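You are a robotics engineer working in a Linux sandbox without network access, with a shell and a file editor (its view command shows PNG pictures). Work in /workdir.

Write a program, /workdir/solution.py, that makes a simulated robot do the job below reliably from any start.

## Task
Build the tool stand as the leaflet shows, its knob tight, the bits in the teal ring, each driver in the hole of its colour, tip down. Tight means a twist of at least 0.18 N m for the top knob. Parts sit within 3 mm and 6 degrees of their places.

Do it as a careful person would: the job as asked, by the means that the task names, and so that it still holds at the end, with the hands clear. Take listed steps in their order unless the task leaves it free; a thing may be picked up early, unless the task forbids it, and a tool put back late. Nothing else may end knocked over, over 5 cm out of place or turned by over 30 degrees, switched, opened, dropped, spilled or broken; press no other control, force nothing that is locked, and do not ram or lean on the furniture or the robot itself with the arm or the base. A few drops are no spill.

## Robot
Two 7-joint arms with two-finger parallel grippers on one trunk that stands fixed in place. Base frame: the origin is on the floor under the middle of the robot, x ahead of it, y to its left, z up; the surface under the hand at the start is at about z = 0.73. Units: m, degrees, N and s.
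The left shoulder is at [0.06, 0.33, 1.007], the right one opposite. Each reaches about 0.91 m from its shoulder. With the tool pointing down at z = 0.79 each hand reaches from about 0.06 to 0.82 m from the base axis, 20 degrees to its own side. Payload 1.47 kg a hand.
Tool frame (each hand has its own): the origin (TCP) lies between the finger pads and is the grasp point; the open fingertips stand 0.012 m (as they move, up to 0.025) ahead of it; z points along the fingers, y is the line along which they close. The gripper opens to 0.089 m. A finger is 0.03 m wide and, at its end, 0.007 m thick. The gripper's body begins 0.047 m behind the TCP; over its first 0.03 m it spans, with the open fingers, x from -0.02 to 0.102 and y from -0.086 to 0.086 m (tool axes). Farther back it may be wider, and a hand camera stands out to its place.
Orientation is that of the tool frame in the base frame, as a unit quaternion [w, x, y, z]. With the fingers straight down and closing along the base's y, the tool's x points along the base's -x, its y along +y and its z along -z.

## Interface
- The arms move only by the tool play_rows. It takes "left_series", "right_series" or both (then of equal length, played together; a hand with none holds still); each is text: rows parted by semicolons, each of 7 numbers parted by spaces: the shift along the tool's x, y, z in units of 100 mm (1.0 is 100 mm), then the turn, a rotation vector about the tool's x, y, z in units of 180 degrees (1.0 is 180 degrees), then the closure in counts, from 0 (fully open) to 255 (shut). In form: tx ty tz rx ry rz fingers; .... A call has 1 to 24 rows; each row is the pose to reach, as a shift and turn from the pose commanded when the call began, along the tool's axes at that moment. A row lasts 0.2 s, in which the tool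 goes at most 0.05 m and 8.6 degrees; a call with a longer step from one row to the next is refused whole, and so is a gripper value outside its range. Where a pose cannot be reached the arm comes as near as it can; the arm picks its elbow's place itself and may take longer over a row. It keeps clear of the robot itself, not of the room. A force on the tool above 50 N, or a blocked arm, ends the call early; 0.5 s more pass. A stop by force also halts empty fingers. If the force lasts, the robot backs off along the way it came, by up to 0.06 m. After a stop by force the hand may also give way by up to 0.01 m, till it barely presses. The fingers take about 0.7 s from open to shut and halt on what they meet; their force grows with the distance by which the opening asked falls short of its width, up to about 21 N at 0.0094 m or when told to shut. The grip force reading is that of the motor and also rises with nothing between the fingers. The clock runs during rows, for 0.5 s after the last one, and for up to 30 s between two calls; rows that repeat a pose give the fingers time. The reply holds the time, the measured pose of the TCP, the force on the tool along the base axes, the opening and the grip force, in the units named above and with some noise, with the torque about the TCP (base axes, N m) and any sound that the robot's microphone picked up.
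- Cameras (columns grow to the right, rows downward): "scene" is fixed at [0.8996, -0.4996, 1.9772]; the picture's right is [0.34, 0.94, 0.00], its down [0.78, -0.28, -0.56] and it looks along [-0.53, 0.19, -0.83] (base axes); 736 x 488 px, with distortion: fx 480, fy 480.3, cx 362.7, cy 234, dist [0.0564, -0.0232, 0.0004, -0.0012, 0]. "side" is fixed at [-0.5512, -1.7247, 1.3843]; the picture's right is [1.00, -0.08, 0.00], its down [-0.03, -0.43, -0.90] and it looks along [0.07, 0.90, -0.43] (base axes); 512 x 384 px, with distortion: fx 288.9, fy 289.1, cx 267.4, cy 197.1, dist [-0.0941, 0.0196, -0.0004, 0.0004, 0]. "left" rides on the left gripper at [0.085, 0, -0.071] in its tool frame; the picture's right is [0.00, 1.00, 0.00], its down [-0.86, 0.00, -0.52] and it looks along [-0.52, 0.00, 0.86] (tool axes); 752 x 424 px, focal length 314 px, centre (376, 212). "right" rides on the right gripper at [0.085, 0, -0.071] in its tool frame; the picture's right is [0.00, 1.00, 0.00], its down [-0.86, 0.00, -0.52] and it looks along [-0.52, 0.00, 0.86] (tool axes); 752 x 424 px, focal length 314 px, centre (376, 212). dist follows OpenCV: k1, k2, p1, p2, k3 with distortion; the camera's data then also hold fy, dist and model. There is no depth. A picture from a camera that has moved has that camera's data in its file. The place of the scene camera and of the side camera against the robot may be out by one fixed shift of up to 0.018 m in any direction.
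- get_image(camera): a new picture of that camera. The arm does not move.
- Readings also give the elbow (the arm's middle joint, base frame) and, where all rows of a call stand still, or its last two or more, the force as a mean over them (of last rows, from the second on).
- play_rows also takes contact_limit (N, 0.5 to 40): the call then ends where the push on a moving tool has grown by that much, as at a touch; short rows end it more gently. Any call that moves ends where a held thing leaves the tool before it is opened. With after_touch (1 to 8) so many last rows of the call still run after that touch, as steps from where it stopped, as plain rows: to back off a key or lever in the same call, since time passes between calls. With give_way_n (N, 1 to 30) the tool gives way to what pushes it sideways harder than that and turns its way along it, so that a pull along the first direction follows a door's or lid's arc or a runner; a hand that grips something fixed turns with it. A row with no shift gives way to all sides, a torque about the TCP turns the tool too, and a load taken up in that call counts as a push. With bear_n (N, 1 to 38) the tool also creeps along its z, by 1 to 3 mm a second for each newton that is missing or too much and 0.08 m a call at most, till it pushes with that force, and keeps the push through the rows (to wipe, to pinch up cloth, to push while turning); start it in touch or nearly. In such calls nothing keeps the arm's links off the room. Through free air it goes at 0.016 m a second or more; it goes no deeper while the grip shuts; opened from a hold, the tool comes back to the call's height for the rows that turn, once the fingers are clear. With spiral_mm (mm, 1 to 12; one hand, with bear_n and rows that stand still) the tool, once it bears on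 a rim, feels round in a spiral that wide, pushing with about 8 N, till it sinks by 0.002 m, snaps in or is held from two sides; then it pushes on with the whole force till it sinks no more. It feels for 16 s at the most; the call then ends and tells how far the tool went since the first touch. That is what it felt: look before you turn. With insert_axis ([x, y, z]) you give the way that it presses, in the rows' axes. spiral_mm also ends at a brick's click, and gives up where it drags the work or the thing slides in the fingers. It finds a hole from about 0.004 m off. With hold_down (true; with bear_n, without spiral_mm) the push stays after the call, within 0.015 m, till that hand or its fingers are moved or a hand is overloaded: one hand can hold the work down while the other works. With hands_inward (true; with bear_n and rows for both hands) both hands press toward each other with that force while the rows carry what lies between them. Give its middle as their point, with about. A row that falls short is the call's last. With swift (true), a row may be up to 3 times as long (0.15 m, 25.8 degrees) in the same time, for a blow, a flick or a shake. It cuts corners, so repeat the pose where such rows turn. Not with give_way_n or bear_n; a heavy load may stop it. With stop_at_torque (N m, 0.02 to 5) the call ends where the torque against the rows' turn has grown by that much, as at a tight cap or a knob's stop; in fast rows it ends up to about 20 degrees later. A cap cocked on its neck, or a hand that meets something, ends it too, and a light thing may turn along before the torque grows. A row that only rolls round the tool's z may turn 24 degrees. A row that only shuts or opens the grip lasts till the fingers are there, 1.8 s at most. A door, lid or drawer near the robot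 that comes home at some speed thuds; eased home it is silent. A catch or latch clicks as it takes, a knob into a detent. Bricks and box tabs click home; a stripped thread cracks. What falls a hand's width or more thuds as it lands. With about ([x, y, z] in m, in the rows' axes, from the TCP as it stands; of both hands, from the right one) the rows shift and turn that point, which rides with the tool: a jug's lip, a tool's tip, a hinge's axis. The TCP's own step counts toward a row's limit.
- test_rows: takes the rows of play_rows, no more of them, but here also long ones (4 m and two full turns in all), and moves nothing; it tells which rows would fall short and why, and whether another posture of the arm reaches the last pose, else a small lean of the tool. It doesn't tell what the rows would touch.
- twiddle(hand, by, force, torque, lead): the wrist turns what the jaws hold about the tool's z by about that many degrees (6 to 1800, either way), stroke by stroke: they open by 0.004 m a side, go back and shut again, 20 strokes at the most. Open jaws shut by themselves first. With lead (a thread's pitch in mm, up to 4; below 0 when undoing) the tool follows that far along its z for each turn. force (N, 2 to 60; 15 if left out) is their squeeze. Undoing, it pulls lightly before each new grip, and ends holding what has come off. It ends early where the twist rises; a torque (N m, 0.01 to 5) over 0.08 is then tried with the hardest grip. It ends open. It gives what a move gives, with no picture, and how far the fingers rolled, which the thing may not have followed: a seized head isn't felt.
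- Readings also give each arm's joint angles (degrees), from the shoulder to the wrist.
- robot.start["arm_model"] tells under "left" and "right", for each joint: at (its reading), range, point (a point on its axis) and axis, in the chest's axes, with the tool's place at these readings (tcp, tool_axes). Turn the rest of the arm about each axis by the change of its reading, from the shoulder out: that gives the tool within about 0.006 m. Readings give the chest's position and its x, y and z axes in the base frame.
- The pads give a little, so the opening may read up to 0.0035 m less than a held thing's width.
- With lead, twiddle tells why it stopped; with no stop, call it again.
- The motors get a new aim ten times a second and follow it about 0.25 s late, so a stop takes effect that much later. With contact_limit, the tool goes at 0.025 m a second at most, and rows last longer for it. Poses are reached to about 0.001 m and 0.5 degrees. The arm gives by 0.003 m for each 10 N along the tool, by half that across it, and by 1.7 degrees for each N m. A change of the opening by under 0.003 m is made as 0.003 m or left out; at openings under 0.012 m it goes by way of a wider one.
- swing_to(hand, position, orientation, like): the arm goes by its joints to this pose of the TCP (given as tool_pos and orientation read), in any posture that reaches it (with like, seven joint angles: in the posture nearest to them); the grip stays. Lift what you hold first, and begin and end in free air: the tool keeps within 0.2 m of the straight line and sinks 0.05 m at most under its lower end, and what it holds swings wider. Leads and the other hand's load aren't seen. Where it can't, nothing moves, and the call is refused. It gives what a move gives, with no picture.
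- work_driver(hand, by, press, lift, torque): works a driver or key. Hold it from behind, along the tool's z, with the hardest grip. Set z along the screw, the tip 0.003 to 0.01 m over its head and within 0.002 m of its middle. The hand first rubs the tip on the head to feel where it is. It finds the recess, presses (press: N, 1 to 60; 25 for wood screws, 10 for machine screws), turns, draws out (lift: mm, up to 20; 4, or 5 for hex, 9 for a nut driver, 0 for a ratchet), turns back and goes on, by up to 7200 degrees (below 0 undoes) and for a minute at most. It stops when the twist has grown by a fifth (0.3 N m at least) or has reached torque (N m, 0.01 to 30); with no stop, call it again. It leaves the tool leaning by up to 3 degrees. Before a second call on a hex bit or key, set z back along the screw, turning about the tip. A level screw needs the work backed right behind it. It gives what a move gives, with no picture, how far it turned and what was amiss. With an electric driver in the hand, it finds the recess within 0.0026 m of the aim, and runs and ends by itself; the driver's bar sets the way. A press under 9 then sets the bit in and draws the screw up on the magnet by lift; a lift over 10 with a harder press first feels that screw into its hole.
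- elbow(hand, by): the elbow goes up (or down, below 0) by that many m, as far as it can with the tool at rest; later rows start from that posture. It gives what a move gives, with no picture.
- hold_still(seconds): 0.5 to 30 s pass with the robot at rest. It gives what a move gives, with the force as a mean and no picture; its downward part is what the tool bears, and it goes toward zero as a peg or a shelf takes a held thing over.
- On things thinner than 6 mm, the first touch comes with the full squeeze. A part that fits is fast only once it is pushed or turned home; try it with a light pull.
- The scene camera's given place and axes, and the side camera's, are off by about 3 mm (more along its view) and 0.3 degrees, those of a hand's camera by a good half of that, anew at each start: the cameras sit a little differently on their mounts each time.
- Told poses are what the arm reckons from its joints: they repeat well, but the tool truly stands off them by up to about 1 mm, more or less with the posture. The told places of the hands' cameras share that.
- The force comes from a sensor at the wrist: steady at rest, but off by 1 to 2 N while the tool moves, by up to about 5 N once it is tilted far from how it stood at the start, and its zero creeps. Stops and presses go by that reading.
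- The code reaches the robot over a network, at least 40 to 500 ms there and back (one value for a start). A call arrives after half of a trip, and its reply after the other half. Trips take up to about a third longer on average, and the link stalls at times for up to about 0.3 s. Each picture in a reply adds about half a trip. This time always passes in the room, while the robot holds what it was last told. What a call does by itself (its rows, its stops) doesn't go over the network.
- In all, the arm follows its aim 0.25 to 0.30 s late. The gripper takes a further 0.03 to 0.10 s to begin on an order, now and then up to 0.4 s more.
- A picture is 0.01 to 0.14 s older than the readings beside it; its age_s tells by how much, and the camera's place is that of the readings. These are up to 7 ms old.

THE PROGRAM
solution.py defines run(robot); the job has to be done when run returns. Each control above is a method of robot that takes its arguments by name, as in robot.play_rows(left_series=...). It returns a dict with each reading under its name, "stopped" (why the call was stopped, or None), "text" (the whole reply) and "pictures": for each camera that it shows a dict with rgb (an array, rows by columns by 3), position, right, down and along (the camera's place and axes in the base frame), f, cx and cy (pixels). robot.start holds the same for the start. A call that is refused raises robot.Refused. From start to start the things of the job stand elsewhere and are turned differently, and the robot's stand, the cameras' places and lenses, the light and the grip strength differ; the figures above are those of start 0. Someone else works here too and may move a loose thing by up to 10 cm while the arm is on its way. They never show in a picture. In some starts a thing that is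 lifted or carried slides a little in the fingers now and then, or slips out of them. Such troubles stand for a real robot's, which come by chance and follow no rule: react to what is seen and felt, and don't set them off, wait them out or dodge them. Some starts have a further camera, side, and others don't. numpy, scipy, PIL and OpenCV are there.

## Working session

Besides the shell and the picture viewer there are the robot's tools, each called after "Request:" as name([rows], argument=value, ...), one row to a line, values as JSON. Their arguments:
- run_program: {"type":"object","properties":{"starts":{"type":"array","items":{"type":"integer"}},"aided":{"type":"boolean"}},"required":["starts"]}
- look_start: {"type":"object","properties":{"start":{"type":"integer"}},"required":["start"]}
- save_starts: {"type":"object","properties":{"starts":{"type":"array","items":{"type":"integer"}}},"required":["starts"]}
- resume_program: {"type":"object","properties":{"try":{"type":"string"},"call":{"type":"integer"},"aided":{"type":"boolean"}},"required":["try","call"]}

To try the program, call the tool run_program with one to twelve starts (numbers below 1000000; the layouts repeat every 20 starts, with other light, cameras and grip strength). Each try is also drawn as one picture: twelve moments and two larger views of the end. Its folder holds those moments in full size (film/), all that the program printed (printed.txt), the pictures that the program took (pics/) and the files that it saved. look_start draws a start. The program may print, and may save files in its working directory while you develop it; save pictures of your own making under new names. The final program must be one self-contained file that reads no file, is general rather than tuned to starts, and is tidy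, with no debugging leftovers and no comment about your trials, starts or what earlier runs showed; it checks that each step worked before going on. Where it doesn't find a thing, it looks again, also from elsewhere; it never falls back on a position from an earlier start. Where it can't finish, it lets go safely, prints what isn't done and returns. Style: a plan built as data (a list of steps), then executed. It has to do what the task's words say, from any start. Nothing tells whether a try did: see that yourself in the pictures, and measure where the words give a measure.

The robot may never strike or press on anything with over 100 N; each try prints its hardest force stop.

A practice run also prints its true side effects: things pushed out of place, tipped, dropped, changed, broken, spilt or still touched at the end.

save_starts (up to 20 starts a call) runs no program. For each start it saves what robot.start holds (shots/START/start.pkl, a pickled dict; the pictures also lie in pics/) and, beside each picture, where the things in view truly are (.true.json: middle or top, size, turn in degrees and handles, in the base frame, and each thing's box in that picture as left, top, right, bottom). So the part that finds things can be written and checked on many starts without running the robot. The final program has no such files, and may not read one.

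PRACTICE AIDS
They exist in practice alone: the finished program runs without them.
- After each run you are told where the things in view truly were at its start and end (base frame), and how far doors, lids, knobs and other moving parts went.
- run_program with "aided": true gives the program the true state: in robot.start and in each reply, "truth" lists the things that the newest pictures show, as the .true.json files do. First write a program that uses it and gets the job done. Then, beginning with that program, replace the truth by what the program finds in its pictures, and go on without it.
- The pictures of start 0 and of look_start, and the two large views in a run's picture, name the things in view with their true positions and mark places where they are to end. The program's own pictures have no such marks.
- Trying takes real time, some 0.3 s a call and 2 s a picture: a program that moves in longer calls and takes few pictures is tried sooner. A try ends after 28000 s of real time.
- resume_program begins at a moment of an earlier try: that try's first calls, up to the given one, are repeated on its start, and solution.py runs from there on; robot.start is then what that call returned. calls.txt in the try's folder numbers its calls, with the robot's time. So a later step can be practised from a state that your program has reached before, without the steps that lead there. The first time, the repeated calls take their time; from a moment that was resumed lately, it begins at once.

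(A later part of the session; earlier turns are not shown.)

```bash
cd /workdir && cat src/c_vision.py src/d_rods.py
```

```text
# ---------------------------------------------------------------- pictures

class View:
    """A hand's camera at a pose of the tool, with the fingers that block its view."""

    def __init__(self, tool, shot, mount, opening):
        self.tool, self.camera, self.opening = tool, tool @ mount, opening
        self.eye = self.camera[:3, 3]
        self.focal, self.centre = shot["f"], np.array([shot["cx"], shot["cy"]]) + PIXEL_ORIGIN
        self.size = np.array(np.shape(shot["rgb"])[1::-1])
        self.blockers = [Body(finger_shape(opening), tool)]

    def project(self, points):
        local = (points - self.eye) @ self.camera[:3, :3]
        return local[..., :2] / np.maximum(local[..., 2:], 1e-3) * self.focal + self.centre

    def inside(self, pixels, border=3):
        return np.all((pixels > border) & (pixels < self.size - 1 - border), -1)

    def shows(self, points, others=()):
        clear = self.inside(self.project(points))
        for body in [*self.blockers, *others]:
            if clear.any():
                clear[clear] = ~body.hides(self.eye, points[clear])
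        return clear


class Picture(View):
    def __init__(self, shot, mount, opening):
        told = shift(*shot["position"])
        told[:3, :3] = Rotation.from_matrix(np.c_[shot["right"], shot["down"], shot["along"]]).as_matrix()
        super().__init__(told @ inverse(CAMERA_MOUNT), shot, mount, opening)
        self.rgb = cv2.GaussianBlur(np.asarray(shot["rgb"], np.float32), (0, 0), 0.7)
        self.grain = max(0.4, float(np.median(np.linalg.norm(np.gradient(self.rgb[::4], axis=1), axis=-1))))
        self.white = np.log(np.median(self.rgb, (0, 1)) + 4)

    def balance(self, middle):
        """Takes the work mat round this place as the reference for all colours."""
        spots = grid(middle, (-0.2, 0.1), (-0.27, 0.27), 0.01)
        spots = spots[self.shows(spots)]
        if len(spots) > 50:
            self.white = np.median(np.log(self.sample(self.rgb, self.project(spots)) + 4), 0)
        return self

    def relative(self, rgb):
        """Red and blue against green, and brightness, all as logarithms and relative to the mat."""
        red, green, blue = np.moveaxis(np.log(rgb + 4) - self.white, -1, 0)
        return np.stack([red - green, blue - green, green], -1)

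    def colours(self, points):
        return self.relative(self.sample(self.rgb, self.project(points)))

    @cached_property
    def evidence(self):
        """For each of eight directions, how surely an edge across it runs by each pixel."""
        smooth = cv2.GaussianBlur(self.rgb, (0, 0), 0.7)
        down, right = np.gradient(smooth, axis=(0, 1))
        layers = []
        for cos, sin in polar(1, np.arange(8) * 22.5).astype(np.float32):
            step = np.linalg.norm(cos * right + sin * down, axis=-1) - np.linalg.norm(cos * down - sin * right, axis=-1)
            step = np.maximum(step - 0.5 * self.grain, 0)
            layers.append(cv2.dilate(step / (step + 2 + self.grain), np.ones((3, 3))))
        hidden = np.ones(self.rgb.shape[:2], np.uint8)
        hidden[1:-1, 1:-1] = 0
        for box in finger_boxes(self.opening):
            corners = carry(self.tool, np.array(list(itertools.product(box[:2], box[2:4], box[4:]))) * MM)
            cv2.fillConvexPoly(hidden, cv2.convexHull(self.project(corners).astype(np.int32)), 1)
        return np.where(cv2.dilate(hidden, np.ones((5, 5))) > 0, np.float32(0.15), layers)

    def rate(self, shape, pose, shifts, turning=True):
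        """How well the shape's edges are met at this pose, after each of some small shifts."""
        eye = carry(inverse(pose), self.eye)
        edges = shape.seen_from(eye)
        edges = edges[(edges[:, 7] <= turning) & ~shape.hides(eye, edges[:, :3])]
        edges = edges[::1 + len(edges) // 160]
        across = self.trace(edges, pose)[1]
        layer = np.round(np.arctan2(across[:, 1], across[:, 0]) / (np.pi / 8)).astype(int) % 8
        pixels = self.project(carry(pose, edges[:, :3]) + shifts[:, None])
        pixels = np.clip(pixels + 0.5, 0, self.size - 1).astype(int)
        return self.evidence[layer, pixels[..., 1], pixels[..., 0]].mean(1)

    def sample(self, image, pixels):
        table = pixels.astype(np.float32).reshape(-1, pixels.shape[-2], 2)
        values = cv2.remap(image, table, None, cv2.INTER_LINEAR, borderMode=cv2.BORDER_REPLICATE)
        return values.reshape(*pixels.shape[:-1], -1)

    def edges_of(self, shape, pose, others=()):
        """The shape's edge points that this picture would show."""
        eye = carry(inverse(pose), self.eye)
        edges = shape.seen_from(eye)
        edges = edges[~shape.hides(eye, edges[:, :3])]
        return edges[self.shows(carry(pose, edges[:, :3]), others)]

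    def trace(self, edges, pose):
        """Where edge points fall in the picture, and the directions across them."""
        pixels = self.project(carry(pose, edges[:, :3]))
        along = unit(self.project(carry(pose, edges[:, :3] + 0.2 * MM * edges[:, 3:6])) - pixels)
        return pixels, np.stack([-along[:, 1], along[:, 0]], -1)

    def nearest_steps(self, pixels, across, signs, reach):
        """How far across each edge point the likeliest step in tone lies, and how much to trust it."""
        offsets = np.arange(-np.ceil(2.5 * reach) - 1, np.ceil(2.5 * reach) + 1.1, 0.5)
        line = pixels[:, None] + offsets[:, None] * across[:, None]
        along = np.stack([across[:, 1], -across[:, 0]], -1)[:, None]
        profile = sum(self.sample(self.rgb, line + k * along) for k in (-1, 0, 1)) / 3
        slope = profile[:, 2:] - profile[:, :-2]
        strength = np.linalg.norm(slope, axis=-1) * (signs[:, None] * slope.sum(-1) >= 0)
        before, at, after = strength[:, :-2], strength[:, 1:-1], strength[:, 2:]
        peaks = (at >= before) & (at > after) & (at > 2 * self.grain)
        places = offsets[2:-2] + 0.25 * (before - after) / np.minimum(before - 2 * at + after, -1e-6) * peaks
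        merit = peaks * np.sqrt(at) * np.exp(-0.5 * (places / reach) ** 2)
        best = np.arange(len(pixels)), merit.argmax(1)
        return places[best], (merit[best] > 0) * np.clip(at[best] / (8 * self.grain), 0, 1)


@dataclass
class Fit:
    pose: np.ndarray
    support: float = 0.0
    points: int = 0


def fit(shape, guess, pictures, doubt, others=(), reaches=(4, 2.5, 1.5, 1, 1), turning=True):
    """Moves a shape until its edges lie on those of the pictures.

    doubt holds how far the guess may be off along (mm) and about (degrees) the shape's own axes.
    """
    prior = np.diag(1 / np.r_[np.array(doubt[:3]) * MM, np.radians(doubt[3:])] ** 2)
    pose, support, count = guess, 0.0, 0
    for reach in reaches:
        rates, misses, trust = [], [], []
        for picture in pictures:
            edges = picture.edges_of(shape, pose, others)
            edges = edges[edges[:, 7] <= turning]
            if len(edges) == 0:
                continue
            pixels, across = picture.trace(edges, pose)
            miss, weight = picture.nearest_steps(pixels, across, edges[:, 6], reach)
            moved = [picture.project(carry(nudged(pose, step), edges[:, :3])) for step in 1e-5 * np.eye(6)]
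            rates.append(np.sum((np.array(moved) - pixels) * across, -1).T / 1e-5)
            misses.append(miss)
            trust.append(weight)
        if not rates:
            return Fit(pose)
        rates, misses, trust = map(np.concatenate, (rates, misses, trust))
        step, drift = np.zeros(6), step_between(guess, pose)
        for _ in range(4):
            weights = trust / (1 + ((misses - rates @ step) / (0.7 * reach)) ** 2) ** 2
            step = np.linalg.solve(rates.T * weights @ rates + prior, rates.T * weights @ misses - prior @ drift)
        pose = nudged(pose, step)
        support, count = np.mean((np.abs(misses - rates @ step) < 0.9) * np.minimum(2 * trust, 1)), len(misses)
    return Fit(pose, float(support), count)


def fit_about(frame, bodies, pictures, doubt, others=()):
    """Fits bodies as one, with the doubt along this frame's axes, and from farther off if they are not met at once.

    The result's pose is the change that takes them to where they are seen.
    """
    group = Group(bodies, frame)
    best = fit(group, frame, pictures, doubt, others)
    if best.support < 0.7:
        for axis, sign in itertools.product(np.flatnonzero(np.array(doubt) > 1), (-2, 2)):
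            step = np.eye(6)[axis] * sign * doubt[axis] * (MM if axis < 3 else np.pi / 180)
            found = fit(group, nudged(frame, step), pictures, doubt, others)
            if found.support > best.support + 0.08:
                best = found
    log("  fit", [getattr(b, "name", "") for b in bodies][:1], (step_between(frame, best.pose) * SC).round(1), round(best.support, 2), best.points)
    return Fit(best.pose @ inverse(frame), best.support, best.points)


def measure_mount(shots):
    """The camera's true place on the hand, from where the open fingers show in these pictures."""
    outline, found = open_finger_outline(), []
    for shot in shots:
        picture = Picture(shot, CAMERA_MOUNT, FULL_OPENING)
        picture.blockers = []
        starts = [picture.tool @ shift(0, side, 0) @ shift(*ahead * CAMERA_MOUNT[:3, 2])
                  for side in (-1.5 * MM, 1.5 * MM) for ahead in (-4 * MM, 0, 4 * MM)]
        best = max((fit(outline, start, [picture], (5, 5, 5, 0.01, 0.01, 0.01), reaches=(6, 4, 2, 1, 1))
                    for start in starts), key=lambda result: result.support)
        if best.support > 0.8:
            found.append(step_between(best.pose, picture.tool))
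    return nudged(np.eye(4), np.median(found, 0)) @ CAMERA_MOUNT if found else CAMERA_MOUNT


def colour_match(colours, wanted):
    """1 for the wanted colour, toward 0 for others; glare and shade are allowed for."""
    wanted = np.array(wanted)
    leeway = np.r_[0.15 + 0.7 * np.abs(wanted[:2]), 0.6]
    return np.exp(-0.5 * np.sum(((colours - wanted) / leeway) ** 2, -1))


def search(kind, rests, places, picture, keep=4):
    """The likeliest poses for a thing that lies in one of these ways at one of these places."""
    found = []
    for rest in rests:
        spots = carry(rest, kind.shape.spots) + places[:, None]
        seen = picture.inside(picture.project(places))
        tint = np.zeros(len(places))
        for part in np.array_split(np.flatnonzero(seen), 1 + seen.sum() // 8000):
            if len(part):
                tint[part] = colour_match(np.median(picture.colours(spots[part]), 1), kind.colour)
        likely = np.flatnonzero(tint > 0.15)
        tiles = np.floor(places[likely, :2] / 0.06) @ (1, 1000)
        for tile in np.unique(tiles):
            members = likely[tiles == tile]
            middle = places[members].mean(0)
            merit = picture.rate(kind.shape, shift(*middle) @ rest, places[members] - middle, turning=False)
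            merit *= 0.5 + 0.5 * tint[members]
            found.append((merit.max(), shift(*places[members[merit.argmax()]]) @ rest))
    return [pose for _, pose in sorted(found, key=lambda entry: -entry[0])[:keep]]


def best_turn(shape, pose, pictures, others):
    """The turn about its own axis at which the marks of a keyed thing are met best."""
    def merit(degrees):
        turned, met = pose @ turn(Z, degrees), []
        for picture in pictures:
            edges = shape.edges[shape.edges[:, 7] > 0]
            edges = edges[picture.shows(carry(turned, edges[:, :3]), others)]
            if len(edges):
                miss, weight = picture.nearest_steps(*picture.trace(edges, turned), edges[:, 6], 1.5)
                met.append(weight * np.exp(-0.5 * (miss / 1.5) ** 2))
        return np.concatenate(met).mean() if met else 0
    return pose @ turn(Z, max(np.arange(0, 360, 2.5), key=merit))


def name_colours(colours):
    """Gives each of eight colours its own name from the palette."""
    distances = np.linalg.norm((np.array(colours)[:, None] - list(PALETTE.values())) * (1, 1, 0.4), axis=-1)
    return [list(PALETTE)[k] for k in linear_sum_assignment(distances ** 2)[1]]


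# ---------------------------------------------------------------- finding a fallen bit or driver

def ridges(tones, gap):
    """How much lighter or darker each pixel is than both of two opposite neighbours this far away."""
    height = 0
    for step in polar(gap, np.arange(0, 180, 30)):
        one, other = (cv2.warpAffine(tones, np.c_[np.eye(2), side * step], tones.shape[1::-1],
                                     borderMode=cv2.BORDER_REPLICATE) for side in (-1, 1))
        height = np.maximum(height, np.abs(tones - np.clip(tones, np.minimum(one, other), np.maximum(one, other))).max(-1))
    return height


class Streaks:
    """Where a picture shows thin things that stand out from the known faces behind them."""

    def __init__(self, picture, bodies, part, place):
        self.picture, size = picture, picture.rgb.shape[:2]
        rows, columns = np.indices(size)
        pixels = np.dstack([(np.dstack([columns, rows]) - picture.centre) / picture.focal, np.ones(size)])
        self.rays = pixels @ picture.camera[:3, :3].T
        self.depth = (TABLE - picture.eye[2]) / np.minimum(self.rays[..., 2], -0.02)
        self.faces = np.ones(size, np.int32)
        for body in bodies + picture.blockers:
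            self.draw(body, plain=body in bodies and body.kind not in (BIT, DRIVER, KNOB))
        borders = cv2.morphologyEx(self.faces.astype(np.float32), cv2.MORPH_GRADIENT, np.ones((5, 5))) > 0
        self.faces[borders] = 0
        width = 2 * part.kind.radius * MM * picture.focal / np.linalg.norm(place - picture.eye)
        tones = np.log(cv2.GaussianBlur(picture.rgb, (0, 0), 0.7) + 20)
        odd = np.minimum(ridges(tones, 1.5 + 0.7 * width), np.abs(tones - np.log(self.backdrop(width) + 20)).max(-1))
        odd = np.maximum(odd - 2 * np.median(odd), 0) * (self.faces > 0)
        sharp = np.hypot(*np.gradient(tones - cv2.GaussianBlur(tones, (0, 0), 2.5), axis=(0, 1))).max(-1)
        sharp = np.maximum(sharp - 1.5 * np.median(sharp), 0) * cv2.erode(np.uint8(self.faces > 0), np.ones((3, 3)))
        self.strength, self.sharp = odd / (odd + 0.04), cv2.dilate(sharp / (sharp + 0.008), np.ones((3, 3)))
        if part.colour is not None:
            self.strength *= colour_match(picture.relative(picture.rgb), PALETTE[part.colour])

    def backdrop(self, width):
        """The picture without things this thin: a median within each face, since a chequer round it cancels out."""
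        backdrop = self.picture.rgb.copy()
        chequer = 255 * (np.indices(self.faces.shape).sum(0) % 2)[..., None]
        for face in np.unique(self.faces)[1:]:
            member = self.faces == face
            x, y, wide, high = cv2.boundingRect(np.uint8(member))
            box = np.s_[max(0, y - 2):y + high + 2, max(0, x - 2):x + wide + 2]
            padded = np.where(member[box][..., None], self.picture.rgb[box] + 0.5, chequer[box]).astype(np.uint8)
            backdrop[box][member[box]] = cv2.medianBlur(padded, 2 * int(1.6 * width + 3) + 1)[member[box]]
        return backdrop

    def draw(self, body, plain):
        """Enters a body's depth, and numbers its flat, plain faces; all else of it gets 0."""
        picture, local = self.picture, inverse(body.pose)
        eye = carry(local, picture.eye)
        for (normals, offsets), corners in zip(body.shape.solids, body.shape.corners):
            pixels = np.clip(picture.project(carry(body.pose, corners)), 0, self.depth.shape[::-1]).astype(int)
            box = tuple(slice(low, high + 1) for low, high in zip(pixels.min(0)[::-1], pixels.max(0)[::-1]))
            rate = self.rays[box] @ (normals @ local[:3, :3]).T
            crossing = (offsets - normals @ eye) / np.where(rate == 0, 1e-12, rate)
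            enters = np.where(rate < 0, crossing, 0)
            side, enters = enters.argmax(-1), enters.max(-1)
            hit = (enters < np.where(rate >= 0, crossing, np.inf).min(-1)) & (enters < self.depth[box])
            flat = plain & ((len(normals) == 6) | (side == len(normals) - 2))
            spots = eye + enters[..., None] * self.rays[box] @ local[:3, :3].T
            for *centre, radius in body.shape.marks:
                flat &= np.linalg.norm(spots - centre, axis=-1) > radius
            self.faces[box][hit] = (flat * (self.faces.max() + 1 + side))[hit]
            self.depth[box][hit] = enters[hit]

    def read(self, layer, points):
        """The layer's values at these points, and whether the picture can tell."""
        pixels = self.picture.project(points)
        column, row = np.moveaxis(np.clip(pixels + 0.5, 0, self.picture.size - 1).astype(int), -1, 0)
        ahead = (points - self.picture.eye) @ self.picture.camera[:3, 2]
        tells = self.picture.inside(pixels) & (ahead < self.depth[row, column] + 2 * MM) & (self.faces[row, column] > 0)
        return layer[row, column] * tells, tells

    def merit(self, kind, middles, axes):
        """High where a sharp streak runs along a rod's stout part, with none beside it or beyond its ends."""
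        middles, half = middles[:, None], np.ptp(kind.stout) / 2 * MM * axes[:, None]
        toward = middles - self.picture.eye
        across = np.cross(axes[:, None], unit(toward))
        line, aside = middles + np.linspace(-0.95, 0.95, 8)[:, None] * half, kind.radius * MM * unit(across)
        strength, tells = self.read(self.strength, line)
        one, other = (self.read(self.sharp, line + side * aside)[0] for side in (-0.8, 0.8))
        strength = np.sqrt(strength * (one + other + 2 * np.minimum(one, other)) / 4)
        outside = middles + np.c_[[-1.4, 1.4, -0.5, -0.5, 0.5, 0.5]] * half + np.c_[[0, 0, -2.5, 2.5, -2.5, 2.5]] * aside
        size = (np.linalg.norm(across, axis=-1) + 0.15) * 0.2 / np.linalg.norm(toward, axis=-1)
        return size[:, 0] * ((strength - 0.2 * tells).mean(1) - 0.7 * self.read(self.strength, outside)[0].mean(1))

    def suspects(self, height):
        """Points along the rays through the streaks, from the surface behind them up to this height."""
        found = np.flatnonzero(self.strength > 0.25)
        found = found[::1 + len(found) // 8000]
        depths = self.depth.ravel()[found, None] - np.arange(2 * MM, height, 3 * MM)
        return (self.picture.eye + self.rays.reshape(-1, 1, 3)[found] * depths[..., None]).reshape(-1, 3)


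def search_rod(kind, views, ground, allowed):
    """The merit, middle and axis of the likeliest rod that rests on the ground and shows in these views."""
    def merit(middles, axes):
        along = (np.linspace(0, kind.height, 7) - np.mean(kind.stout)) * MM
        points = middles[:, None] + np.r_[along, -along][:, None] * axes[:, None]
        afloat = np.maximum((points[..., 2] - ground(points)).min(1) - (kind.radius + 2) * MM, 0)
        return sum(view.merit(kind, middles, axes) for view in views) - afloat / 0.01 - 9 * ~allowed(middles)

    points = np.concatenate([view.suspects(0.7 * kind.height * MM + 0.01) for view in views])
    points = points[allowed(points)]
    agreement = sum(strength - 0.2 * tells for strength, tells in (view.read(view.strength, points) for view in views))
    points = points[np.argsort(-agreement)[:20000]]
    points = points[np.sort(np.unique(np.round(points / (1.2 * kind.radius * MM)), axis=0, return_index=True)[1])][:1500]
    rises = np.linspace(0, 1, 100) ** 1.5
    axes = np.c_[polar(np.sqrt(1 - rises[:, None] ** 2), 137.5 * np.arange(100)), rises]
    middles, axes = np.repeat(points, len(axes), 0), np.tile(axes, (len(points), 1))
    merits, found = merit(middles, axes), [(0.0, None, None)]
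    length, chance = np.ptp(kind.stout) * MM, np.random.default_rng(0)
    while len(found) < 20 and np.any(merits > 0):
        middle, axis = middles[merits.argmax()], axes[merits.argmax()]
        merits[(np.linalg.norm(middles - middle, axis=1) < length / 2) & (np.abs(axes @ axis) > 0.7)] = 0
        for scale in (1, 0.6, 0.35, 0.2):
            noise = scale * np.r_[np.zeros((1, 7)), chance.normal(size=(300, 7))]
            tried = (middle + 0.6 * kind.radius * MM * noise[:, :3] + 0.15 * length * noise[:, 3:4] * axis,
                     unit(axis + 0.12 * noise[:, 4:]))
            rated = merit(*tried)
            middle, axis = (values[rated.argmax()] for values in tried)
        found.append((rated.max(), middle, axis))
    return max(found, key=lambda entry: entry[0])


def pose_along(point, axis, height):
    """The pose of a rod with this axis that has this height (mm) at the point; its y axis lies level."""
    pose = shift(*point) @ turn(Z, np.degrees(np.arctan2(axis[1], axis[0])))
    return pose @ turn(Y, np.degrees(np.arccos(np.clip(axis[2], -1, 1)))) @ shift(z=-height * MM)


def fit_rod(kind, middle, axis, pictures, others, ground):
    """Fits a rod near this line, either way round; a bit is also tried flat on the ground and standing on it."""
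    stout, ways = np.mean(kind.stout), []
    floor = min(ground(middle), TABLE if ground(middle) > middle[2] + 0.01 else np.inf)
    for way in (axis, -axis):
        ways.append((middle, way, (2, 2, 2, 6, 6, 6), 0))
        if kind is BIT and abs(axis[2]) < 0.4 and middle[2] < floor + 0.007:
            ways.append((np.r_[middle[:2], floor + 2.1 * MM], unit(way * (1, 1, 0)), (2, 2, 0.2, 0.1, 0.1, 6), 0.08))
    if kind is BIT and abs(axis[2]) > 0.8:
        ways.append((np.r_[middle[:2], floor + stout * MM], Z, (2, 2, 0.2, 0.1, 0.1, 0.1), 0.12))
    results = []
    for point, way, doubt, bonus in ways:
        slides = np.outer(np.linspace(-0.2, 0.2, 41) * kind.height * MM, way) * (abs(way[2]) < 1)
        pose = pose_along(point, way, stout)
        for _ in range(2):
            pose = shift(*slides[sum(picture.rate(kind.shape, pose, slides) for picture in pictures).argmax()]) @ pose
            frame = shift(*carry(pose, (0, 0, stout * MM)))
            found = fit(Group([Body(kind.shape, pose)], frame), frame, pictures, doubt, others)
            pose = found.pose @ inverse(frame) @ pose
        log("   rod", (carry(pose, (0, 0, kind.height / 2 * MM)) / MM).round(1), pose[:3, 2], round(found.support, 2), found.points, bonus)
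        results.append((found.support + bonus, Fit(pose_along(pose[:3, 3], pose[:3, 2], 0), found.support, found.points)))
    return max(results, key=lambda entry: entry[0])[1]
```

```bash
cd /workdir && cat src/e_arm.py src/h_plan.py
```

```text
# ---------------------------------------------------------------- arms

class Mishap(Exception):
    """A step did not go as planned; it may be tried again."""


def heading_of(tool):
    """How far a tool is turned about the vertical; at 0 its camera is on the robot's side."""
    return np.degrees(np.arctan2(-tool[0, 1], tool[1, 1]))


def tool_at(place, heading=0.0, tilt=0.0):
    return shift(*place) @ turn(Z, heading) @ turn(Y, tilt) @ DOWN


def between(start, end, sweep=None, stride=0.04, twist=8.0):
    """Evenly spaced poses from after the start to the end, turning by sweep about the vertical."""
    if sweep is None:
        sweep = wrapped(heading_of(end) - heading_of(start))
    rest = step_between(start, turn(Z, -sweep) @ end)[3:]
    way = end[:3, 3] - start[:3, 3]
    count = int(np.ceil(max(np.linalg.norm(way) / stride, np.hypot(sweep, np.degrees(np.linalg.norm(rest))) / twist, 0.5)))
    poses = []
    for share in np.arange(1, count + 1) / count:
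        pose = turn(Z, share * sweep) @ nudged(start, np.r_[0, 0, 0, share * rest])
        pose[:3, 3] = start[:3, 3] + share * way
        poses.append(pose)
    return poses


class Arm:
    def __init__(self, robot, side):
        self.robot, self.side = robot, side
        self.sense = 1 if side == "left" else -1
        self.shoulder = np.array([0.06, 0.33 * self.sense, 1.007])
        self.rest_pose = tool_at((0.30, 0.42 * self.sense, 1.04), 55 * self.sense)
        self.closure, self.mount = 0, CAMERA_MOUNT
        self.load, self.hold = None, None
        self.bias = np.zeros(3)
        self.first_shot = robot.start["pictures"][side]
        self.read(robot.start)

    def read(self, reply):
        w, x, y, z = reply[f"{self.side}_orientation"]
        self.reported = np.array(reply[f"{self.side}_tool_pos"])
        self.pose = shift(*self.reported + self.bias)
        self.pose[:3, :3] = Rotation.from_quat([x, y, z, w]).as_matrix()
        self.opening = reply[f"{self.side}_opening"]
        self.force = np.array(reply[f"{self.side}_wrist_force"])
        self.torque = np.array(reply[f"{self.side}_wrist_torque"])
        self.joints = reply[f"{self.side}_joint angles"]
        return reply

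    def shoot(self):
        return self.robot.get_image(camera=self.side)["pictures"][self.side]

    def look(self):
        picture = Picture(self.shoot(), self.mount, self.opening)
        self.pose = picture.tool
        self.bias += 0.3 * (self.pose[:3, 3] - self.reported - self.bias)
        return picture

    def view_at(self, tool):
        return View(tool, self.first_shot, self.mount, FULL_OPENING)

    def outline(self, *openings):
        """Points all over the hand as it is and at these openings, and over its load, in the tool's frame."""
        points = [hand_points(opening) for opening in (self.opening, *openings)]
        return np.concatenate(points + ([carry(self.hold, self.load.shape.points)] if self.load else []))

    def rows(self, poses):
        steps, before = [], np.zeros(3)
        for pose in poses:
            step = step_between(self.pose, pose)
            twins = step[3:] + np.outer([0, -2 * np.pi, 2 * np.pi], unit(step[3:]))
            before = twins[np.linalg.norm(twins - before, axis=1).argmin()]
            steps.append(np.r_[step[:3], before])
        series = "; ".join(" ".join(f"{value:.6f}" for value in (*step[:3] * 10, *step[3:] / np.pi))
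                           + f" {self.closure}" for step in steps)
        return {f"{self.side}_series": series}

    def follow(self, poses, **options):
        """Plays poses; returns why the arm stopped early, or None."""
        for first in range(0, len(poses), 24):
            batch = poses[first:first + 24]
            reply = self.read(self.robot.play_rows(**self.rows(batch), **options))
            if reply["stopped"]:
                return reply["stopped"]
            if "out of reach" in reply["text"] and np.linalg.norm(self.pose[:3, 3] - batch[-1][:3, 3]) > 3 * MM:
                return "out of reach"
        return None

    def move(self, *poses, stride=0.04, **options):
        """Goes in straight lines through these poses."""
        legs = [between(a, b, stride=stride) for a, b in zip([self.pose, *poses], poses)]
        return self.follow(sum(legs, []), **options)

    def set_opening(self, opening):
        self.closure = int(np.clip(round(255 * (1 - opening / FULL_OPENING)), 0, 255))

    def grip(self, opening):
        self.set_opening(opening)
        self.follow([self.pose] * 2)

    def swing(self, tool):
        """Goes to a pose high in the air and ends with the elbow up and the wrist at ease."""
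        like = [-self.sense * self.bearing(tool), -20, 0, 130, 0, 70, self.winding(tool) - 175]
        orientation = np.roll(Rotation.from_matrix(tool[:3, :3]).as_quat(), 1)
        try:
            self.read(self.robot.swing_to(hand=self.side, position=tool[:3, 3].tolist(),
                                          orientation=orientation.tolist(), like=[float(angle) for angle in like]))
        except self.robot.Refused:
            self.move(tool)

    def can_follow(self, poses):
        picked = [poses[k] for k in np.unique(np.linspace(0, len(poses) - 1, 24).round().astype(int))]
        try:
            return "fall short" not in self.robot.test_rows(**self.rows(picked))["text"]
        except self.robot.Refused:
            return False

    def bearing(self, tool):
        wrist = carry(tool, (0, 0, -0.247)) - self.shoulder
        return np.degrees(np.arctan2(wrist[1], wrist[0]))

    def winding(self, tool, near=175):
        """The wrist's turn at a pose: about 0 to 360 degrees from one of its stops to the other."""
        return near + wrapped(self.sense * (heading_of(tool) - self.bearing(tool)) - near)

    @property
    def wound(self):
        return self.winding(self.pose, self.joints[6] + 175)

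    @property
    def askew(self):
        """How far the shoulder has drifted from the posture with the elbow up, in degrees."""
        return abs(self.joints[0] + self.sense * self.bearing(self.pose))

    def sweep(self, start, end, wound):
        """The turn about the vertical between two poses that keeps the wrist off its stops."""
        return self.sense * (self.winding(end) - wound) + self.bearing(end) - self.bearing(start)

    def strain(self, tool):
        """How awkward a pose is for this arm; infinite where it is out of reach."""
        toward = self.shoulder - carry(tool, (0, 0, -0.247))
        span = np.linalg.norm(toward - 0.076 * unit(toward - tool[:3, 2] * (toward @ tool[:3, 2])))
        if not 0.15 < span < 0.644:
            return np.inf
        wound = self.winding(tool)
        if not 6 < wound < 335:
            return np.inf
        return (max(0, span - 0.59) / 0.025) ** 2 + (max(0, 0.25 - span) / 0.04) ** 2 \
            + (max(0, 25 - wound) / 20) ** 2 + max(0, wound - 60) / 200 + (max(0, -self.sense * tool[1, 3]) / 0.14) ** 2


# ---------------------------------------------------------------- the steps

def survey(bench, step):
    if bench.base.pose is None or bench.rack.pose is None:
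        find_fixtures(bench)
    find_loose(bench, [bench.parts[name] for name in LOOSE_PARTS])


def fit_part(bench, step):
    insert(bench, bench.parts[step.part], step.seat)


def screw_on(bench, step):
    part = bench.parts[step.part]
    arm, seated = bring(bench, part, step.seat)
    lower(arm, seated, step.seat.depth)
    for _ in range(5):
        reply = arm.read(bench.robot.twiddle(hand=arm.side, by=1800, force=15, torque=KNOB_TORQUE, lead=1.0))
        log("TW", (arm.pose[:3, 3] - seated[:3, 3]) / MM, arm.torque)
        if "torque asked" in (reply["stopped"] or ""):
            break
    let_go(arm, "placed")
    check_placed(bench, arm, part, step.seat)


def read_hole_colours(bench, step):
    disc = bench.parts["colour disc"]
    rings = [carry(disc.pose, np.c_[polar(8.1, np.arange(0, 360, 15)) + hole, np.full(24, 6)] * MM) for hole in DRIVER_HOLES]
    place = disc.pose[:3, 3]
    bench.hole_colours = bench.read_colours([lambda picture, ring=ring: ring for ring in rings],
                                            bench.views_of(place, 0.12, bench.nearest_arms(place)))


def read_driver_colours(bench, step):
    drivers = [part for part in bench.parts.values() if part.kind is DRIVER]

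    def handle(driver, picture):
        axis = carry(driver.pose, np.outer(np.arange(62, 108, 2), Z) * MM)
        return axis + 4.6 * MM * unit((picture.eye - axis) * (1, 1, 0))

    def pictures():
        place = np.mean([driver.pose[:3, 3] for driver in drivers], 0) + 0.08 * Z
        for picture in bench.views_of(place - 0.05 * X, 0.12, bench.nearest_arms(place), (15, 50, 100)):
            bench.track_rack(picture)
            yield picture

    names = bench.read_colours([lambda picture, driver=driver: handle(driver, picture) for driver in drivers], pictures())
    for driver, name in zip(drivers, names):
        driver.colour = name


def fit_driver(bench, step):
    colour = bench.hole_colours[step.part]
    insert(bench, next(part for part in bench.parts.values() if part.colour == colour), step.seat)


# ---------------------------------------------------------------- the plan

KNOB_TORQUE = 0.26
TRIES = 8


@dataclass(frozen=True)
class Step:
    text: str
    action: callable
    part: object = None
    seat: Seat = None


def on_post(height):
    return Seat("base", (0, 0, BASE_TOP + height), STUD_TOP - BASE_TOP - height)


PLAN = [
    Step("find the parts", survey),
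    Step("put the well disc on the post", fit_part, "well disc", on_post(0)),
    Step("put the spacer tube on the post", fit_part, "spacer tube", on_post(28)),
    Step("put the colour disc on the post", fit_part, "colour disc", on_post(58)),
    Step("read the colours of the holes", read_hole_colours),
    Step("put the teal ring on the post", fit_part, "teal ring", on_post(80)),
    Step("screw the knob tight", screw_on, "knob", Seat("teal ring", (0, 0, 22), 8)),
    *[Step(f"put bit {6 - k} in the teal ring", fit_part, f"bit {6 - k}", Seat("teal ring", (*BIT_HOLES[hole], 4), 6))
      for k, hole in enumerate((1, 0, 2, 5, 3, 4))],
    Step("read the colours of the drivers", read_driver_colours),
    *[Step(f"put the matching driver in hole {hole + 1}", fit_driver, hole, Seat("colour disc", (*DRIVER_HOLES[hole], -53.6), 60))
      for hole in (1, 2, 0, 3, 7, 4, 6, 5)],
]


def recover(bench):
    """Notes what has left a hand, and takes empty hands up from the work."""
    for arm in bench.arms:
        if arm.load is not None and not still_holds(arm):
            part, arm.load = arm.load, None
            part.pose, part.state = arm.pose @ arm.hold, "lost"
        if arm.load is None and not bench.resting(arm):
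            arm.move(raised(arm.pose, 0.04), stride=0.01)


def attempt(bench, step):
    log("==", step.text)
    log(dump(bench))
    for _ in range(TRIES):
        try:
            step.action(bench, step)
            return True
        except Mishap as mishap:
            print(f"{step.text}: {mishap}")
            recover(bench)
    return False


def run(robot):
    bench = Bench(robot)
    for step in PLAN:
        if not attempt(bench, step):
            print("not done:", step.text)
            break
    for arm in bench.arms:
        bench.rest(arm)
```

```bash
cd /workdir && cat src/f_bench.py
```

```text
# ---------------------------------------------------------------- the bench and what is on it

LOOSE_PARTS = {"well disc": WELL_DISC, "colour disc": COLOUR_DISC, "teal ring": BIT_RING,
               "spacer tube": SPACER, "knob": KNOB}
MAT = (-0.205, 0.11), (-0.30, 0.30)
RESTING = (3, 3, 0.5, 0.05, 0.05, 2)
FIXED = (2, 2, 0.5, 0.05, 0.05, 0.3)


@dataclass(eq=False)
class Part(Body):
    """Its state is one of fixed, loose, racked, held, lost, fallen and placed.

    misses holds the places where it seemed to be and was not.
    """
    name: str = ""
    kind: Kind = None
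    state: str = "loose"
    slot: np.ndarray = None
    colour: str = None
    misses: list = field(default_factory=list)

    @property
    def middle(self):
        return carry(self.pose, (0, 0, self.kind.height / 2 * MM))


def new_part(name, kind, state="loose", slot=None):
    return Part(kind.shape, None, name, kind, state, slot)


class Relief:
    """The height of everything on the bench; what stays above it can come and go straight up."""
    CELL, CORNER, SIZE = 2 * MM, np.array([0.0, -0.8]), (500, 800)

    def __init__(self, bodies, post, leaflet):
        x, y = (self.CORNER[k] + self.CELL * np.arange(self.SIZE[k]) for k in (0, 1))
        self.heights = np.full(self.SIZE, TABLE, np.float32)
        if post is not None:
            self.heights[:, np.abs(y - post[1]) > 0.40] += 0.035
            self.heights[:, np.abs(y - post[1]) > 0.52] += 0.07
        self.heights = np.maximum(self.heights, TABLE + np.clip(2 * (x - leaflet), 0, 0.3)[:, None]).astype(np.float32)
        for corners in (carry(body.pose, corners) for body in bodies for corners in body.shape.corners):
            outline = np.round((corners[:, 1::-1] - self.CORNER[::-1]) / self.CELL).astype(np.int32)
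            layer = np.zeros(self.SIZE, np.float32)
            cv2.fillConvexPoly(layer, cv2.convexHull(outline), float(corners[:, 2].max()))
            np.maximum(self.heights, layer, out=self.heights)
        self.widened = {}

    def cells(self, points):
        index = np.clip(np.round((points[..., :2] - self.CORNER) / self.CELL).astype(int), 0, np.array(self.SIZE) - 1)
        return index[..., 0], index[..., 1]

    def under(self, points, margin=0.0):
        """The height of the tallest thing within a margin of each point."""
        count = round(margin / self.CELL)
        if count not in self.widened:
            disc = cv2.getStructuringElement(cv2.MORPH_ELLIPSE, (2 * count + 1,) * 2)
            self.widened[count] = cv2.dilate(self.heights, disc)
        return self.widened[count][self.cells(points)]

    def room(self, points):
        """How far the bare table reaches round each point."""
        bare = np.uint8(self.heights < TABLE + MM)
        return cv2.distanceTransform(bare, cv2.DIST_L2, 5)[self.cells(points)] * self.CELL

    def shortfall(self, points, margin):
        """How far these points must rise to clear all that stands within a margin of them."""
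        return float(np.max(self.under(points, margin) - points[:, 2]))

    def crowding(self, points):
        """0 with room all round, more where it is tight, infinite where the points would touch."""
        if self.shortfall(points, 0) > 0:
            return np.inf
        return sum(cost for margin, cost in ((2 * MM, 12), (4 * MM, 3), (6 * MM, 2), (12 * MM, 1.5), (24 * MM, 0.5))
                   if self.shortfall(points, margin) > 0)


def within_a_row(a, b):
    step = step_between(a, b)
    return np.linalg.norm(step[:3]) < 0.036 and np.degrees(np.linalg.norm(step[3:])) < 8.1


def route(arm, start, end, wound, relief, points):
    """Poses from start to end: straight up, over whatever is or may come in the way, straight down."""
    def clear_height(pose):
        placed = carry(pose, points)
        return pose[2, 3] + max(0, relief.shortfall(placed, 12 * MM) + 0.012, TABLE + 0.04 - placed[:, 2].min())

    way = [start] + between(start, end, arm.sweep(start, end, wound), stride=0.01, twist=4)
    needed = np.array([clear_height(pose) for pose in way])
    needed = np.maximum(needed, np.maximum(np.r_[needed[1:], 0], np.r_[0, needed[:-1]]))
    heights = np.minimum(np.maximum.accumulate(needed), np.maximum.accumulate(needed[::-1])[::-1])
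    for order in (slice(None), slice(None, None, -1)):
        slope = 0.02 * np.arange(len(way))
        heights[order] = np.maximum.accumulate(heights[order] + slope) - slope
    way = [raised(pose, height - pose[2, 3]) for pose, height in zip(way, heights)]
    poses = [start]
    for pose, following in zip(way, way[1:] + [None]):
        if len(poses) == 1 or following is None or not within_a_row(poses[-1], following):
            poses += between(poses[-1], pose)
    return poses[1:] + between(poses[-1], end)


class Bench:
    """The arms, and where everything is as far as they have seen."""

    def __init__(self, robot):
        self.robot = robot
        self.arms = [Arm(robot, side) for side in ("left", "right")]
        self.base, self.rack = new_part("base", BASE, "fixed"), new_part("rack", RACK, "fixed")
        parts = [self.base, self.rack] + [new_part(name, kind) for name, kind in LOOSE_PARTS.items()]
        for word, kind, places in (("bit", BIT, RACK_BITS), ("driver", DRIVER, RACK_DRIVERS)):
            parts += [new_part(f"{word} {k + 1}", kind, "racked", shift(*np.array([*place, RACK_FLOOR]) * MM))
                      for k, place in enumerate(places)]
        self.parts = {part.name: part for part in parts}
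        self.hole_colours = None

    @property
    def post(self):
        return None if self.base.pose is None else self.base.pose[:3, 3]

    def in_state(self, *states):
        return [part for part in self.parts.values() if part.state in states and part.pose is not None]

    def bodies(self, *left_out):
        return [part for part in self.in_state("fixed", "loose", "racked", "fallen", "placed") if part not in left_out]

    def loads(self):
        return [Body(arm.load.shape, arm.pose @ arm.hold) for arm in self.arms if arm.load is not None]

    def fill_rack(self):
        for part in self.parts.values():
            if part.state == "racked":
                part.pose = self.rack.pose @ part.slot

    def relief(self, *left_out):
        """The leaflet leans back from behind the post, and from behind whatever lies there."""
        if self.post is None:
            return Relief([], None, 0.55)
        backs = [carry(part.pose, part.shape.points)[:, 0].max() + 0.02 * (part.state == "fallen")
                 for part in left_out if part.pose is not None]
        return Relief(self.bodies(*left_out), self.post, max([self.post[0] + MAT[0][1], *backs]))

    # ------------------------------------------------------------ moving about

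    def other(self, arm):
        return self.arms[arm is self.arms[0]]

    def make_way(self, arm):
        if not self.resting(self.other(arm)):
            self.rest(self.other(arm))
        if arm.askew > 50 and arm.load is None:
            self.rest(arm)

    def travel(self, arm, end, opening=None, near=()):
        """Goes to a pose with the other arm out of the way; near names the parts that the hand may come close to."""
        self.make_way(arm)
        self.fly(arm, end, opening, near)

    def way_to(self, arm, end, opening=None, near=()):
        return route(arm, arm.pose, end, arm.wound, self.relief(*near), arm.outline(opening or arm.opening))

    def fly(self, arm, end, opening=None, near=()):
        """The fingers open or close on the way only once the hand is clear of what it was near."""
        poses = self.way_to(arm, end, opening, near)
        if opening is not None:
            if self.relief().shortfall(carry(arm.pose, hand_points(opening)), 6 * MM) > 0:
                arm.follow(poses[:max(1, np.argmax([pose[2, 3] for pose in poses]) + 1)])
                poses = self.way_to(arm, end, opening, near)
            arm.set_opening(opening)
        stop = arm.follow(poses)
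        if stop:
            raise Mishap(f"the {arm.side} arm stopped on its way: {stop}")

    def resting(self, arm):
        return np.linalg.norm(arm.pose[:3, 3] - arm.rest_pose[:3, 3]) < 0.02

    def rest(self, arm):
        try:
            self.fly(arm, arm.rest_pose)
        except Mishap:
            arm.move(raised(arm.pose, max(0, 1.0 - arm.pose[2, 3])))
        if arm.askew > 15 or not self.resting(arm):
            arm.swing(arm.rest_pose)

    # ------------------------------------------------------------ looking

    def look(self, arm):
        return arm.look().balance((0.5, 0.0) if self.post is None else self.post)

    def nearest_arms(self, place):
        return sorted(self.arms, key=lambda arm: np.linalg.norm(arm.shoulder - place) + 0.15 * self.resting(arm))

    def views_of(self, place, height, arms, swings=(25, 75, 130)):
        """Pictures of a place from this height above it, taken from one side after another."""
        for arm, swing in itertools.product(arms, swings):
            heading = arm.bearing(shift(*place) @ DOWN) + arm.sense * swing
            pose = tool_at(place + [*polar(-0.3 * height + 0.025, heading), height], heading, 0)
            if arm.strain(pose) < np.inf:
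                self.travel(arm, pose, FULL_OPENING)
                yield self.look(arm)

    def overviews(self):
        """Pictures of the whole mat, the most useful first."""
        left, right = self.arms
        for arm, x, y, z, heading, tilt in [
                (left, -0.10, 0.13, 1.00, 5, 15), (right, -0.10, -0.19, 1.00, -5, 15),
                (right, 0.0, -0.33, 0.98, -25, 5), (left, -0.03, 0.06, 0.98, -10, 5),
                (left, -0.02, 0.28, 0.97, 30, 10), (left, -0.17, 0.2, 0.97, 20, 20),
                (right, -0.17, -0.08, 0.97, 0, 20), (right, -0.05, -0.10, 0.99, -40, 0)]:
            pose = tool_at((self.post[0] + x, self.post[1] + y, z), heading, tilt)
            if arm.winding(pose, 0) < 12:
                pose = tool_at(pose[:3, 3], arm.bearing(pose) + 20 * arm.sense, tilt)
            if arm.strain(pose) < np.inf:
                self.travel(arm, pose, FULL_OPENING)
                yield self.look(arm)

    def views_round(self, targets, count, clearance):
        """Pictures of these points, each from as near as there is room and from where it adds most to the others."""
        relief, hand, bodies, options = self.relief(), hand_points(FULL_OPENING), self.bodies(), []
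        for heading, tilt, distance in itertools.product(range(0, 360, 20), (10, -10, -35), (0.13, 0.16, 0.2, 0.24, 0.3)):
            aim = CAMERA_MOUNT[:3, 3] + distance * carry(turn(Y, -20), Z)
            pose = tool_at(targets.mean(0), heading, tilt) @ shift(*-aim)
            points = carry(pose, hand)
            if relief.shortfall(points, 12 * MM) > -0.012 or points[:, 2].min() < TABLE + clearance:
                continue
            view = self.arms[0].view_at(pose)
            worth = view.shows(targets, bodies) / np.linalg.norm(view.eye - targets, axis=1)
            options += [(arm, pose, unit(view.eye - targets), worth / (1 + arm.strain(pose) / 10))
                        for arm in self.arms if arm.strain(pose) < 8]
        while options and count:
            options.sort(key=lambda option: option[3].sum() * (0.75 if self.resting(option[0]) else 1))
            arm, pose, sights, seen = options.pop()
            self.make_way(arm)
            if arm.can_follow(self.way_to(arm, pose, FULL_OPENING)):
                self.fly(arm, pose, FULL_OPENING)
                yield self.look(arm)
                count -= 1
                for _, _, others, worth in options:
                    worth *= np.where(seen > 0, np.clip(np.linalg.norm(others - sights, axis=1), 0.1, 0.7), 1)

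    # ------------------------------------------------------------ keeping track of things

    def track(self, parts, pictures, doubt, enough=0.5):
        """Moves these parts, as one, to where the pictures show them; tells whether they do."""
        found = fit_about(shift(*parts[0].middle), parts, pictures, doubt, self.bodies(*parts) + self.loads())
        clear = found.support > enough and found.points > 8
        for part in parts * clear:
            part.pose = found.pose @ part.pose
        return clear

    def track_rack(self, picture):
        self.track([self.rack], [picture], FIXED)
        self.fill_rack()

    def track_stand(self, pictures):
        """The stand is loose on the mat; the bits and drivers in it go along without being fitted."""
        before, placed = self.base.pose, self.in_state("placed")
        seen = self.track([self.base] + [part for part in placed if part.kind.stout is None], pictures, RESTING, 0.45)
        for part in placed:
            if part.kind.stout is not None:
                part.pose = self.base.pose @ inverse(before) @ part.pose
        return seen

    def measure_stand(self, arm):
        """Finds the stand from close by, in this arm's own reckoning."""
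        pictures = list(self.views_of(self.post, 0.175, [arm], (15, 70)))
        if self.track_stand(pictures):
            return
        stand = [self.base] + self.in_state("placed")
        group, shifts = Group(stand, self.base.pose), grid((0, 0), (-0.12, 0.12), (-0.12, 0.12), 2 * MM) - TABLE * Z
        pose = shift(*shifts[sum(picture.rate(group, self.base.pose, shifts) for picture in pictures).argmax()]) @ self.base.pose
        pose = max((pose @ turn(Z, degrees) for degrees in range(-40, 41, 2)),
                   key=lambda turned: sum(picture.rate(group, turned, np.zeros((1, 3)))[0] for picture in pictures))
        for part, member in zip(stand, group.members):
            part.pose = pose @ member.pose
        if not self.track_stand(pictures):
            raise Mishap("the stand is not clearly seen")

    def read_colours(self, spots, pictures):
        """Names eight colours; each of the spots gives the points of its colour for a picture."""
        samples = [[] for _ in spots]
        for picture in pictures:
            for found, place in zip(samples, spots):
                points = place(picture)
                points = points[picture.shows(points, self.bodies())]
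                found += list(picture.colours(points)) if len(points) else []
            if all(len(found) >= 12 for found in samples):
                colours = [np.median(found, 0) for found in samples]
                log("colours", name_colours(colours))
                return name_colours(colours)
        raise Mishap("not all colours can be seen")


# ---------------------------------------------------------------- finding things

def spot(bench, part, pictures, places):
    """Looks for an upright part at these places; keeps its pose if it is clearly there."""
    kind, others, best = part.kind, bench.bodies(part), (0.62, None)
    for picture in pictures:
        for pose in search(kind, [np.eye(4)], places, picture):
            pose = fit(kind.shape, pose, [picture], (4, 4, 0.3, 0.1, 0.1, 3), reaches=(3, 1.5), turning=False).pose
            if any(np.linalg.norm(other.pose[:2, 3] - pose[:2, 3]) < 0.8 * (other.kind.radius + kind.radius) * MM
                   for other in others if other.kind not in (RACK, BIT, DRIVER)):
                continue
            if kind.keyed:
                pose = best_turn(kind.shape, pose, [picture], others)
            found = fit(kind.shape, pose, [picture], (4, 4, 0.5, 0.1, 0.1, 4), others, reaches=(3, 2, 1, 1))
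            tint = colour_match(np.median(picture.colours(carry(found.pose, kind.shape.spots)), 0), kind.colour)
            merit = found.support * (0.5 + 0.5 * tint) * min(1, found.points / 50)
            if merit > best[0]:
                best = merit, found.pose
    log("spot", part.name, round(best[0], 2), None if best[1] is None else (best[1][:3, 3] / MM, round(yaw_of(best[1]))))
    if best[1] is not None:
        part.pose = best[1]
    return best[1] is not None


def find_fixtures(bench):
    """Measures how the cameras sit on the hands, and finds the base and the rack."""
    shots = {arm: [arm.first_shot] for arm in bench.arms}
    places = grid((0, 0), (0.25, 0.75), (-0.45, 0.35), 3 * MM)
    for arm in bench.arms:
        arm.set_opening(FULL_OPENING)
        arm.move(raised(arm.pose, max(0, 1.04 - arm.pose[2, 3])))
        arm.swing(tool_at((0.36, 0.3 * arm.sense, 1.05), 15 * arm.sense))
    for x, y, tilt in ((0.38, 0.2, 12), (0.30, 0.15, 15), (0.46, 0.15, 5)):
        pictures = []
        for arm in bench.arms:
            arm.move(tool_at((x, y * arm.sense, 1.03), 0, tilt))
            shots[arm].append(arm.shoot())
            arm.mount = measure_mount(shots[arm])
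            pictures.append(Picture(shots[arm][-1], arm.mount, arm.opening).balance((0.5, 0.0)))
        for fixture in (bench.base, bench.rack):
            if fixture.pose is None:
                spot(bench, fixture, pictures, places)
        if bench.base.pose is not None and bench.rack.pose is not None:
            return bench.fill_rack()
    raise Mishap("the base or the rack was not found")


def find_loose(bench, wanted):
    """Looks from one place after another until all these parts are found."""
    places = grid(bench.post, (-0.25, 0.2), (-0.40, 0.40), 3 * MM)
    for picture in bench.overviews():
        for part in wanted:
            if part.pose is None:
                spot(bench, part, [picture], places)
        if all(part.pose is not None for part in wanted):
            return


def find_moved(bench, part):
    """Looks round the place where a loose part was, then all over the bench."""
    before, part.pose = part.pose, None
    if before is not None:
        place = np.r_[before[:2, 3], TABLE]
        for picture in bench.views_of(place, 0.21, bench.nearest_arms(place)[:1], (25, 75)):
            if spot(bench, part, [picture], grid(place, (-0.13, 0.13), (-0.13, 0.13), 2.5 * MM)):
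                break
    if part.pose is None:
        find_loose(bench, [part])
    if part.pose is None:
        raise Mishap(f"the {part.name} is nowhere to be seen")
    part.state = "loose"


def streaks_in(bench, pictures, part, place):
    views = []
    for picture in pictures:
        bench.track_rack(picture)
        bench.track_stand([picture])
        views.append(Streaks(picture, bench.bodies(), part, place))
    return views


def within(bench, part, place, radius):
    """Tells which points lie this near the place, short of the leaflet and off where the part was missed twice."""
    def allowed(points):
        missed = sum(np.linalg.norm(points - miss, axis=-1) < 0.3 * part.kind.height * MM for miss in part.misses)
        near = np.linalg.norm(points[:, :2] - place[:2], axis=-1) < radius
        return near & (missed < 2) & (points[:, 0] < bench.post[0] + 0.155) & (np.abs(points[:, 1] - bench.post[1]) < 0.35)
    return allowed


def look_closer(bench, part, middle, axis, ground):
    """Checks a suspect from close by; keeps the part's pose if it is there."""
    kind = part.kind
    line = middle + np.outer(np.linspace(-0.5, 0.5, 9) * kind.height * MM, axis)
    line[:, 2] = np.maximum(line[:, 2], TABLE + 2 * MM)
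    views = streaks_in(bench, bench.views_round(line, 3, max(0.04, line[:, 2].max() - TABLE + 0.02)), part, middle)
    if len(views) < 2:
        return False
    merit, middle, axis = search_rod(kind, views, ground, within(bench, part, middle, 0.3 * kind.height * MM + 0.02))
    log("closer", round(merit, 2), None if middle is None else (middle / MM).round(), axis)
    if merit < 0.2 * len(views):
        return False
    found = fit_rod(kind, middle, axis, [view.picture for view in views], bench.bodies(), ground)
    if found.support > 0.5:
        part.pose, part.state = found.pose, "fallen"
    return found.support > 0.5


def find_fallen(bench, part):
    """Looks for a bit or driver in widening circles round the place where it was lost."""
    place, length = np.r_[part.middle[:2], TABLE], part.kind.height * MM
    relief, views = Relief(bench.bodies(), None, 1.0), []
    for radius in (0.045 + 0.7 * length, 0.11 + 0.7 * length, 0.6):
        targets = grid(place, (-radius, radius), (-radius, radius), radius / 4.5)
        targets = targets[within(bench, part, place, radius)(targets)]
        targets[:, 2] = relief.under(targets) + 4 * MM
        pictures = bench.views_round(targets, 4, max(0.04, length)) if radius < 0.5 else bench.overviews()
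        views += streaks_in(bench, pictures, part, place)
        for _ in range(3):
            merit, middle, axis = search_rod(part.kind, views, lambda points: relief.under(points, 2 * MM),
                                             within(bench, part, place, radius))
            log("suspect", round(merit, 2), None if middle is None else (middle / MM).round(), axis)
            if merit < 0.35:
                break
            if look_closer(bench, part, middle, axis, relief.under):
                return
            part.misses += [middle] * 2
    part.misses.clear()
    raise Mishap(f"the {part.name} is nowhere to be seen")


def find_again(bench, part):
    """A bit or driver that was let slip right over its hole in the rack is first felt for there."""
    if part.slot is None:
        return find_moved(bench, part)
    if not part.misses and np.linalg.norm((bench.rack.pose @ part.slot - part.pose)[:2, 3]) < 3 * MM:
        part.state = "racked"
        return bench.fill_rack()
    return find_fallen(bench, part)
```

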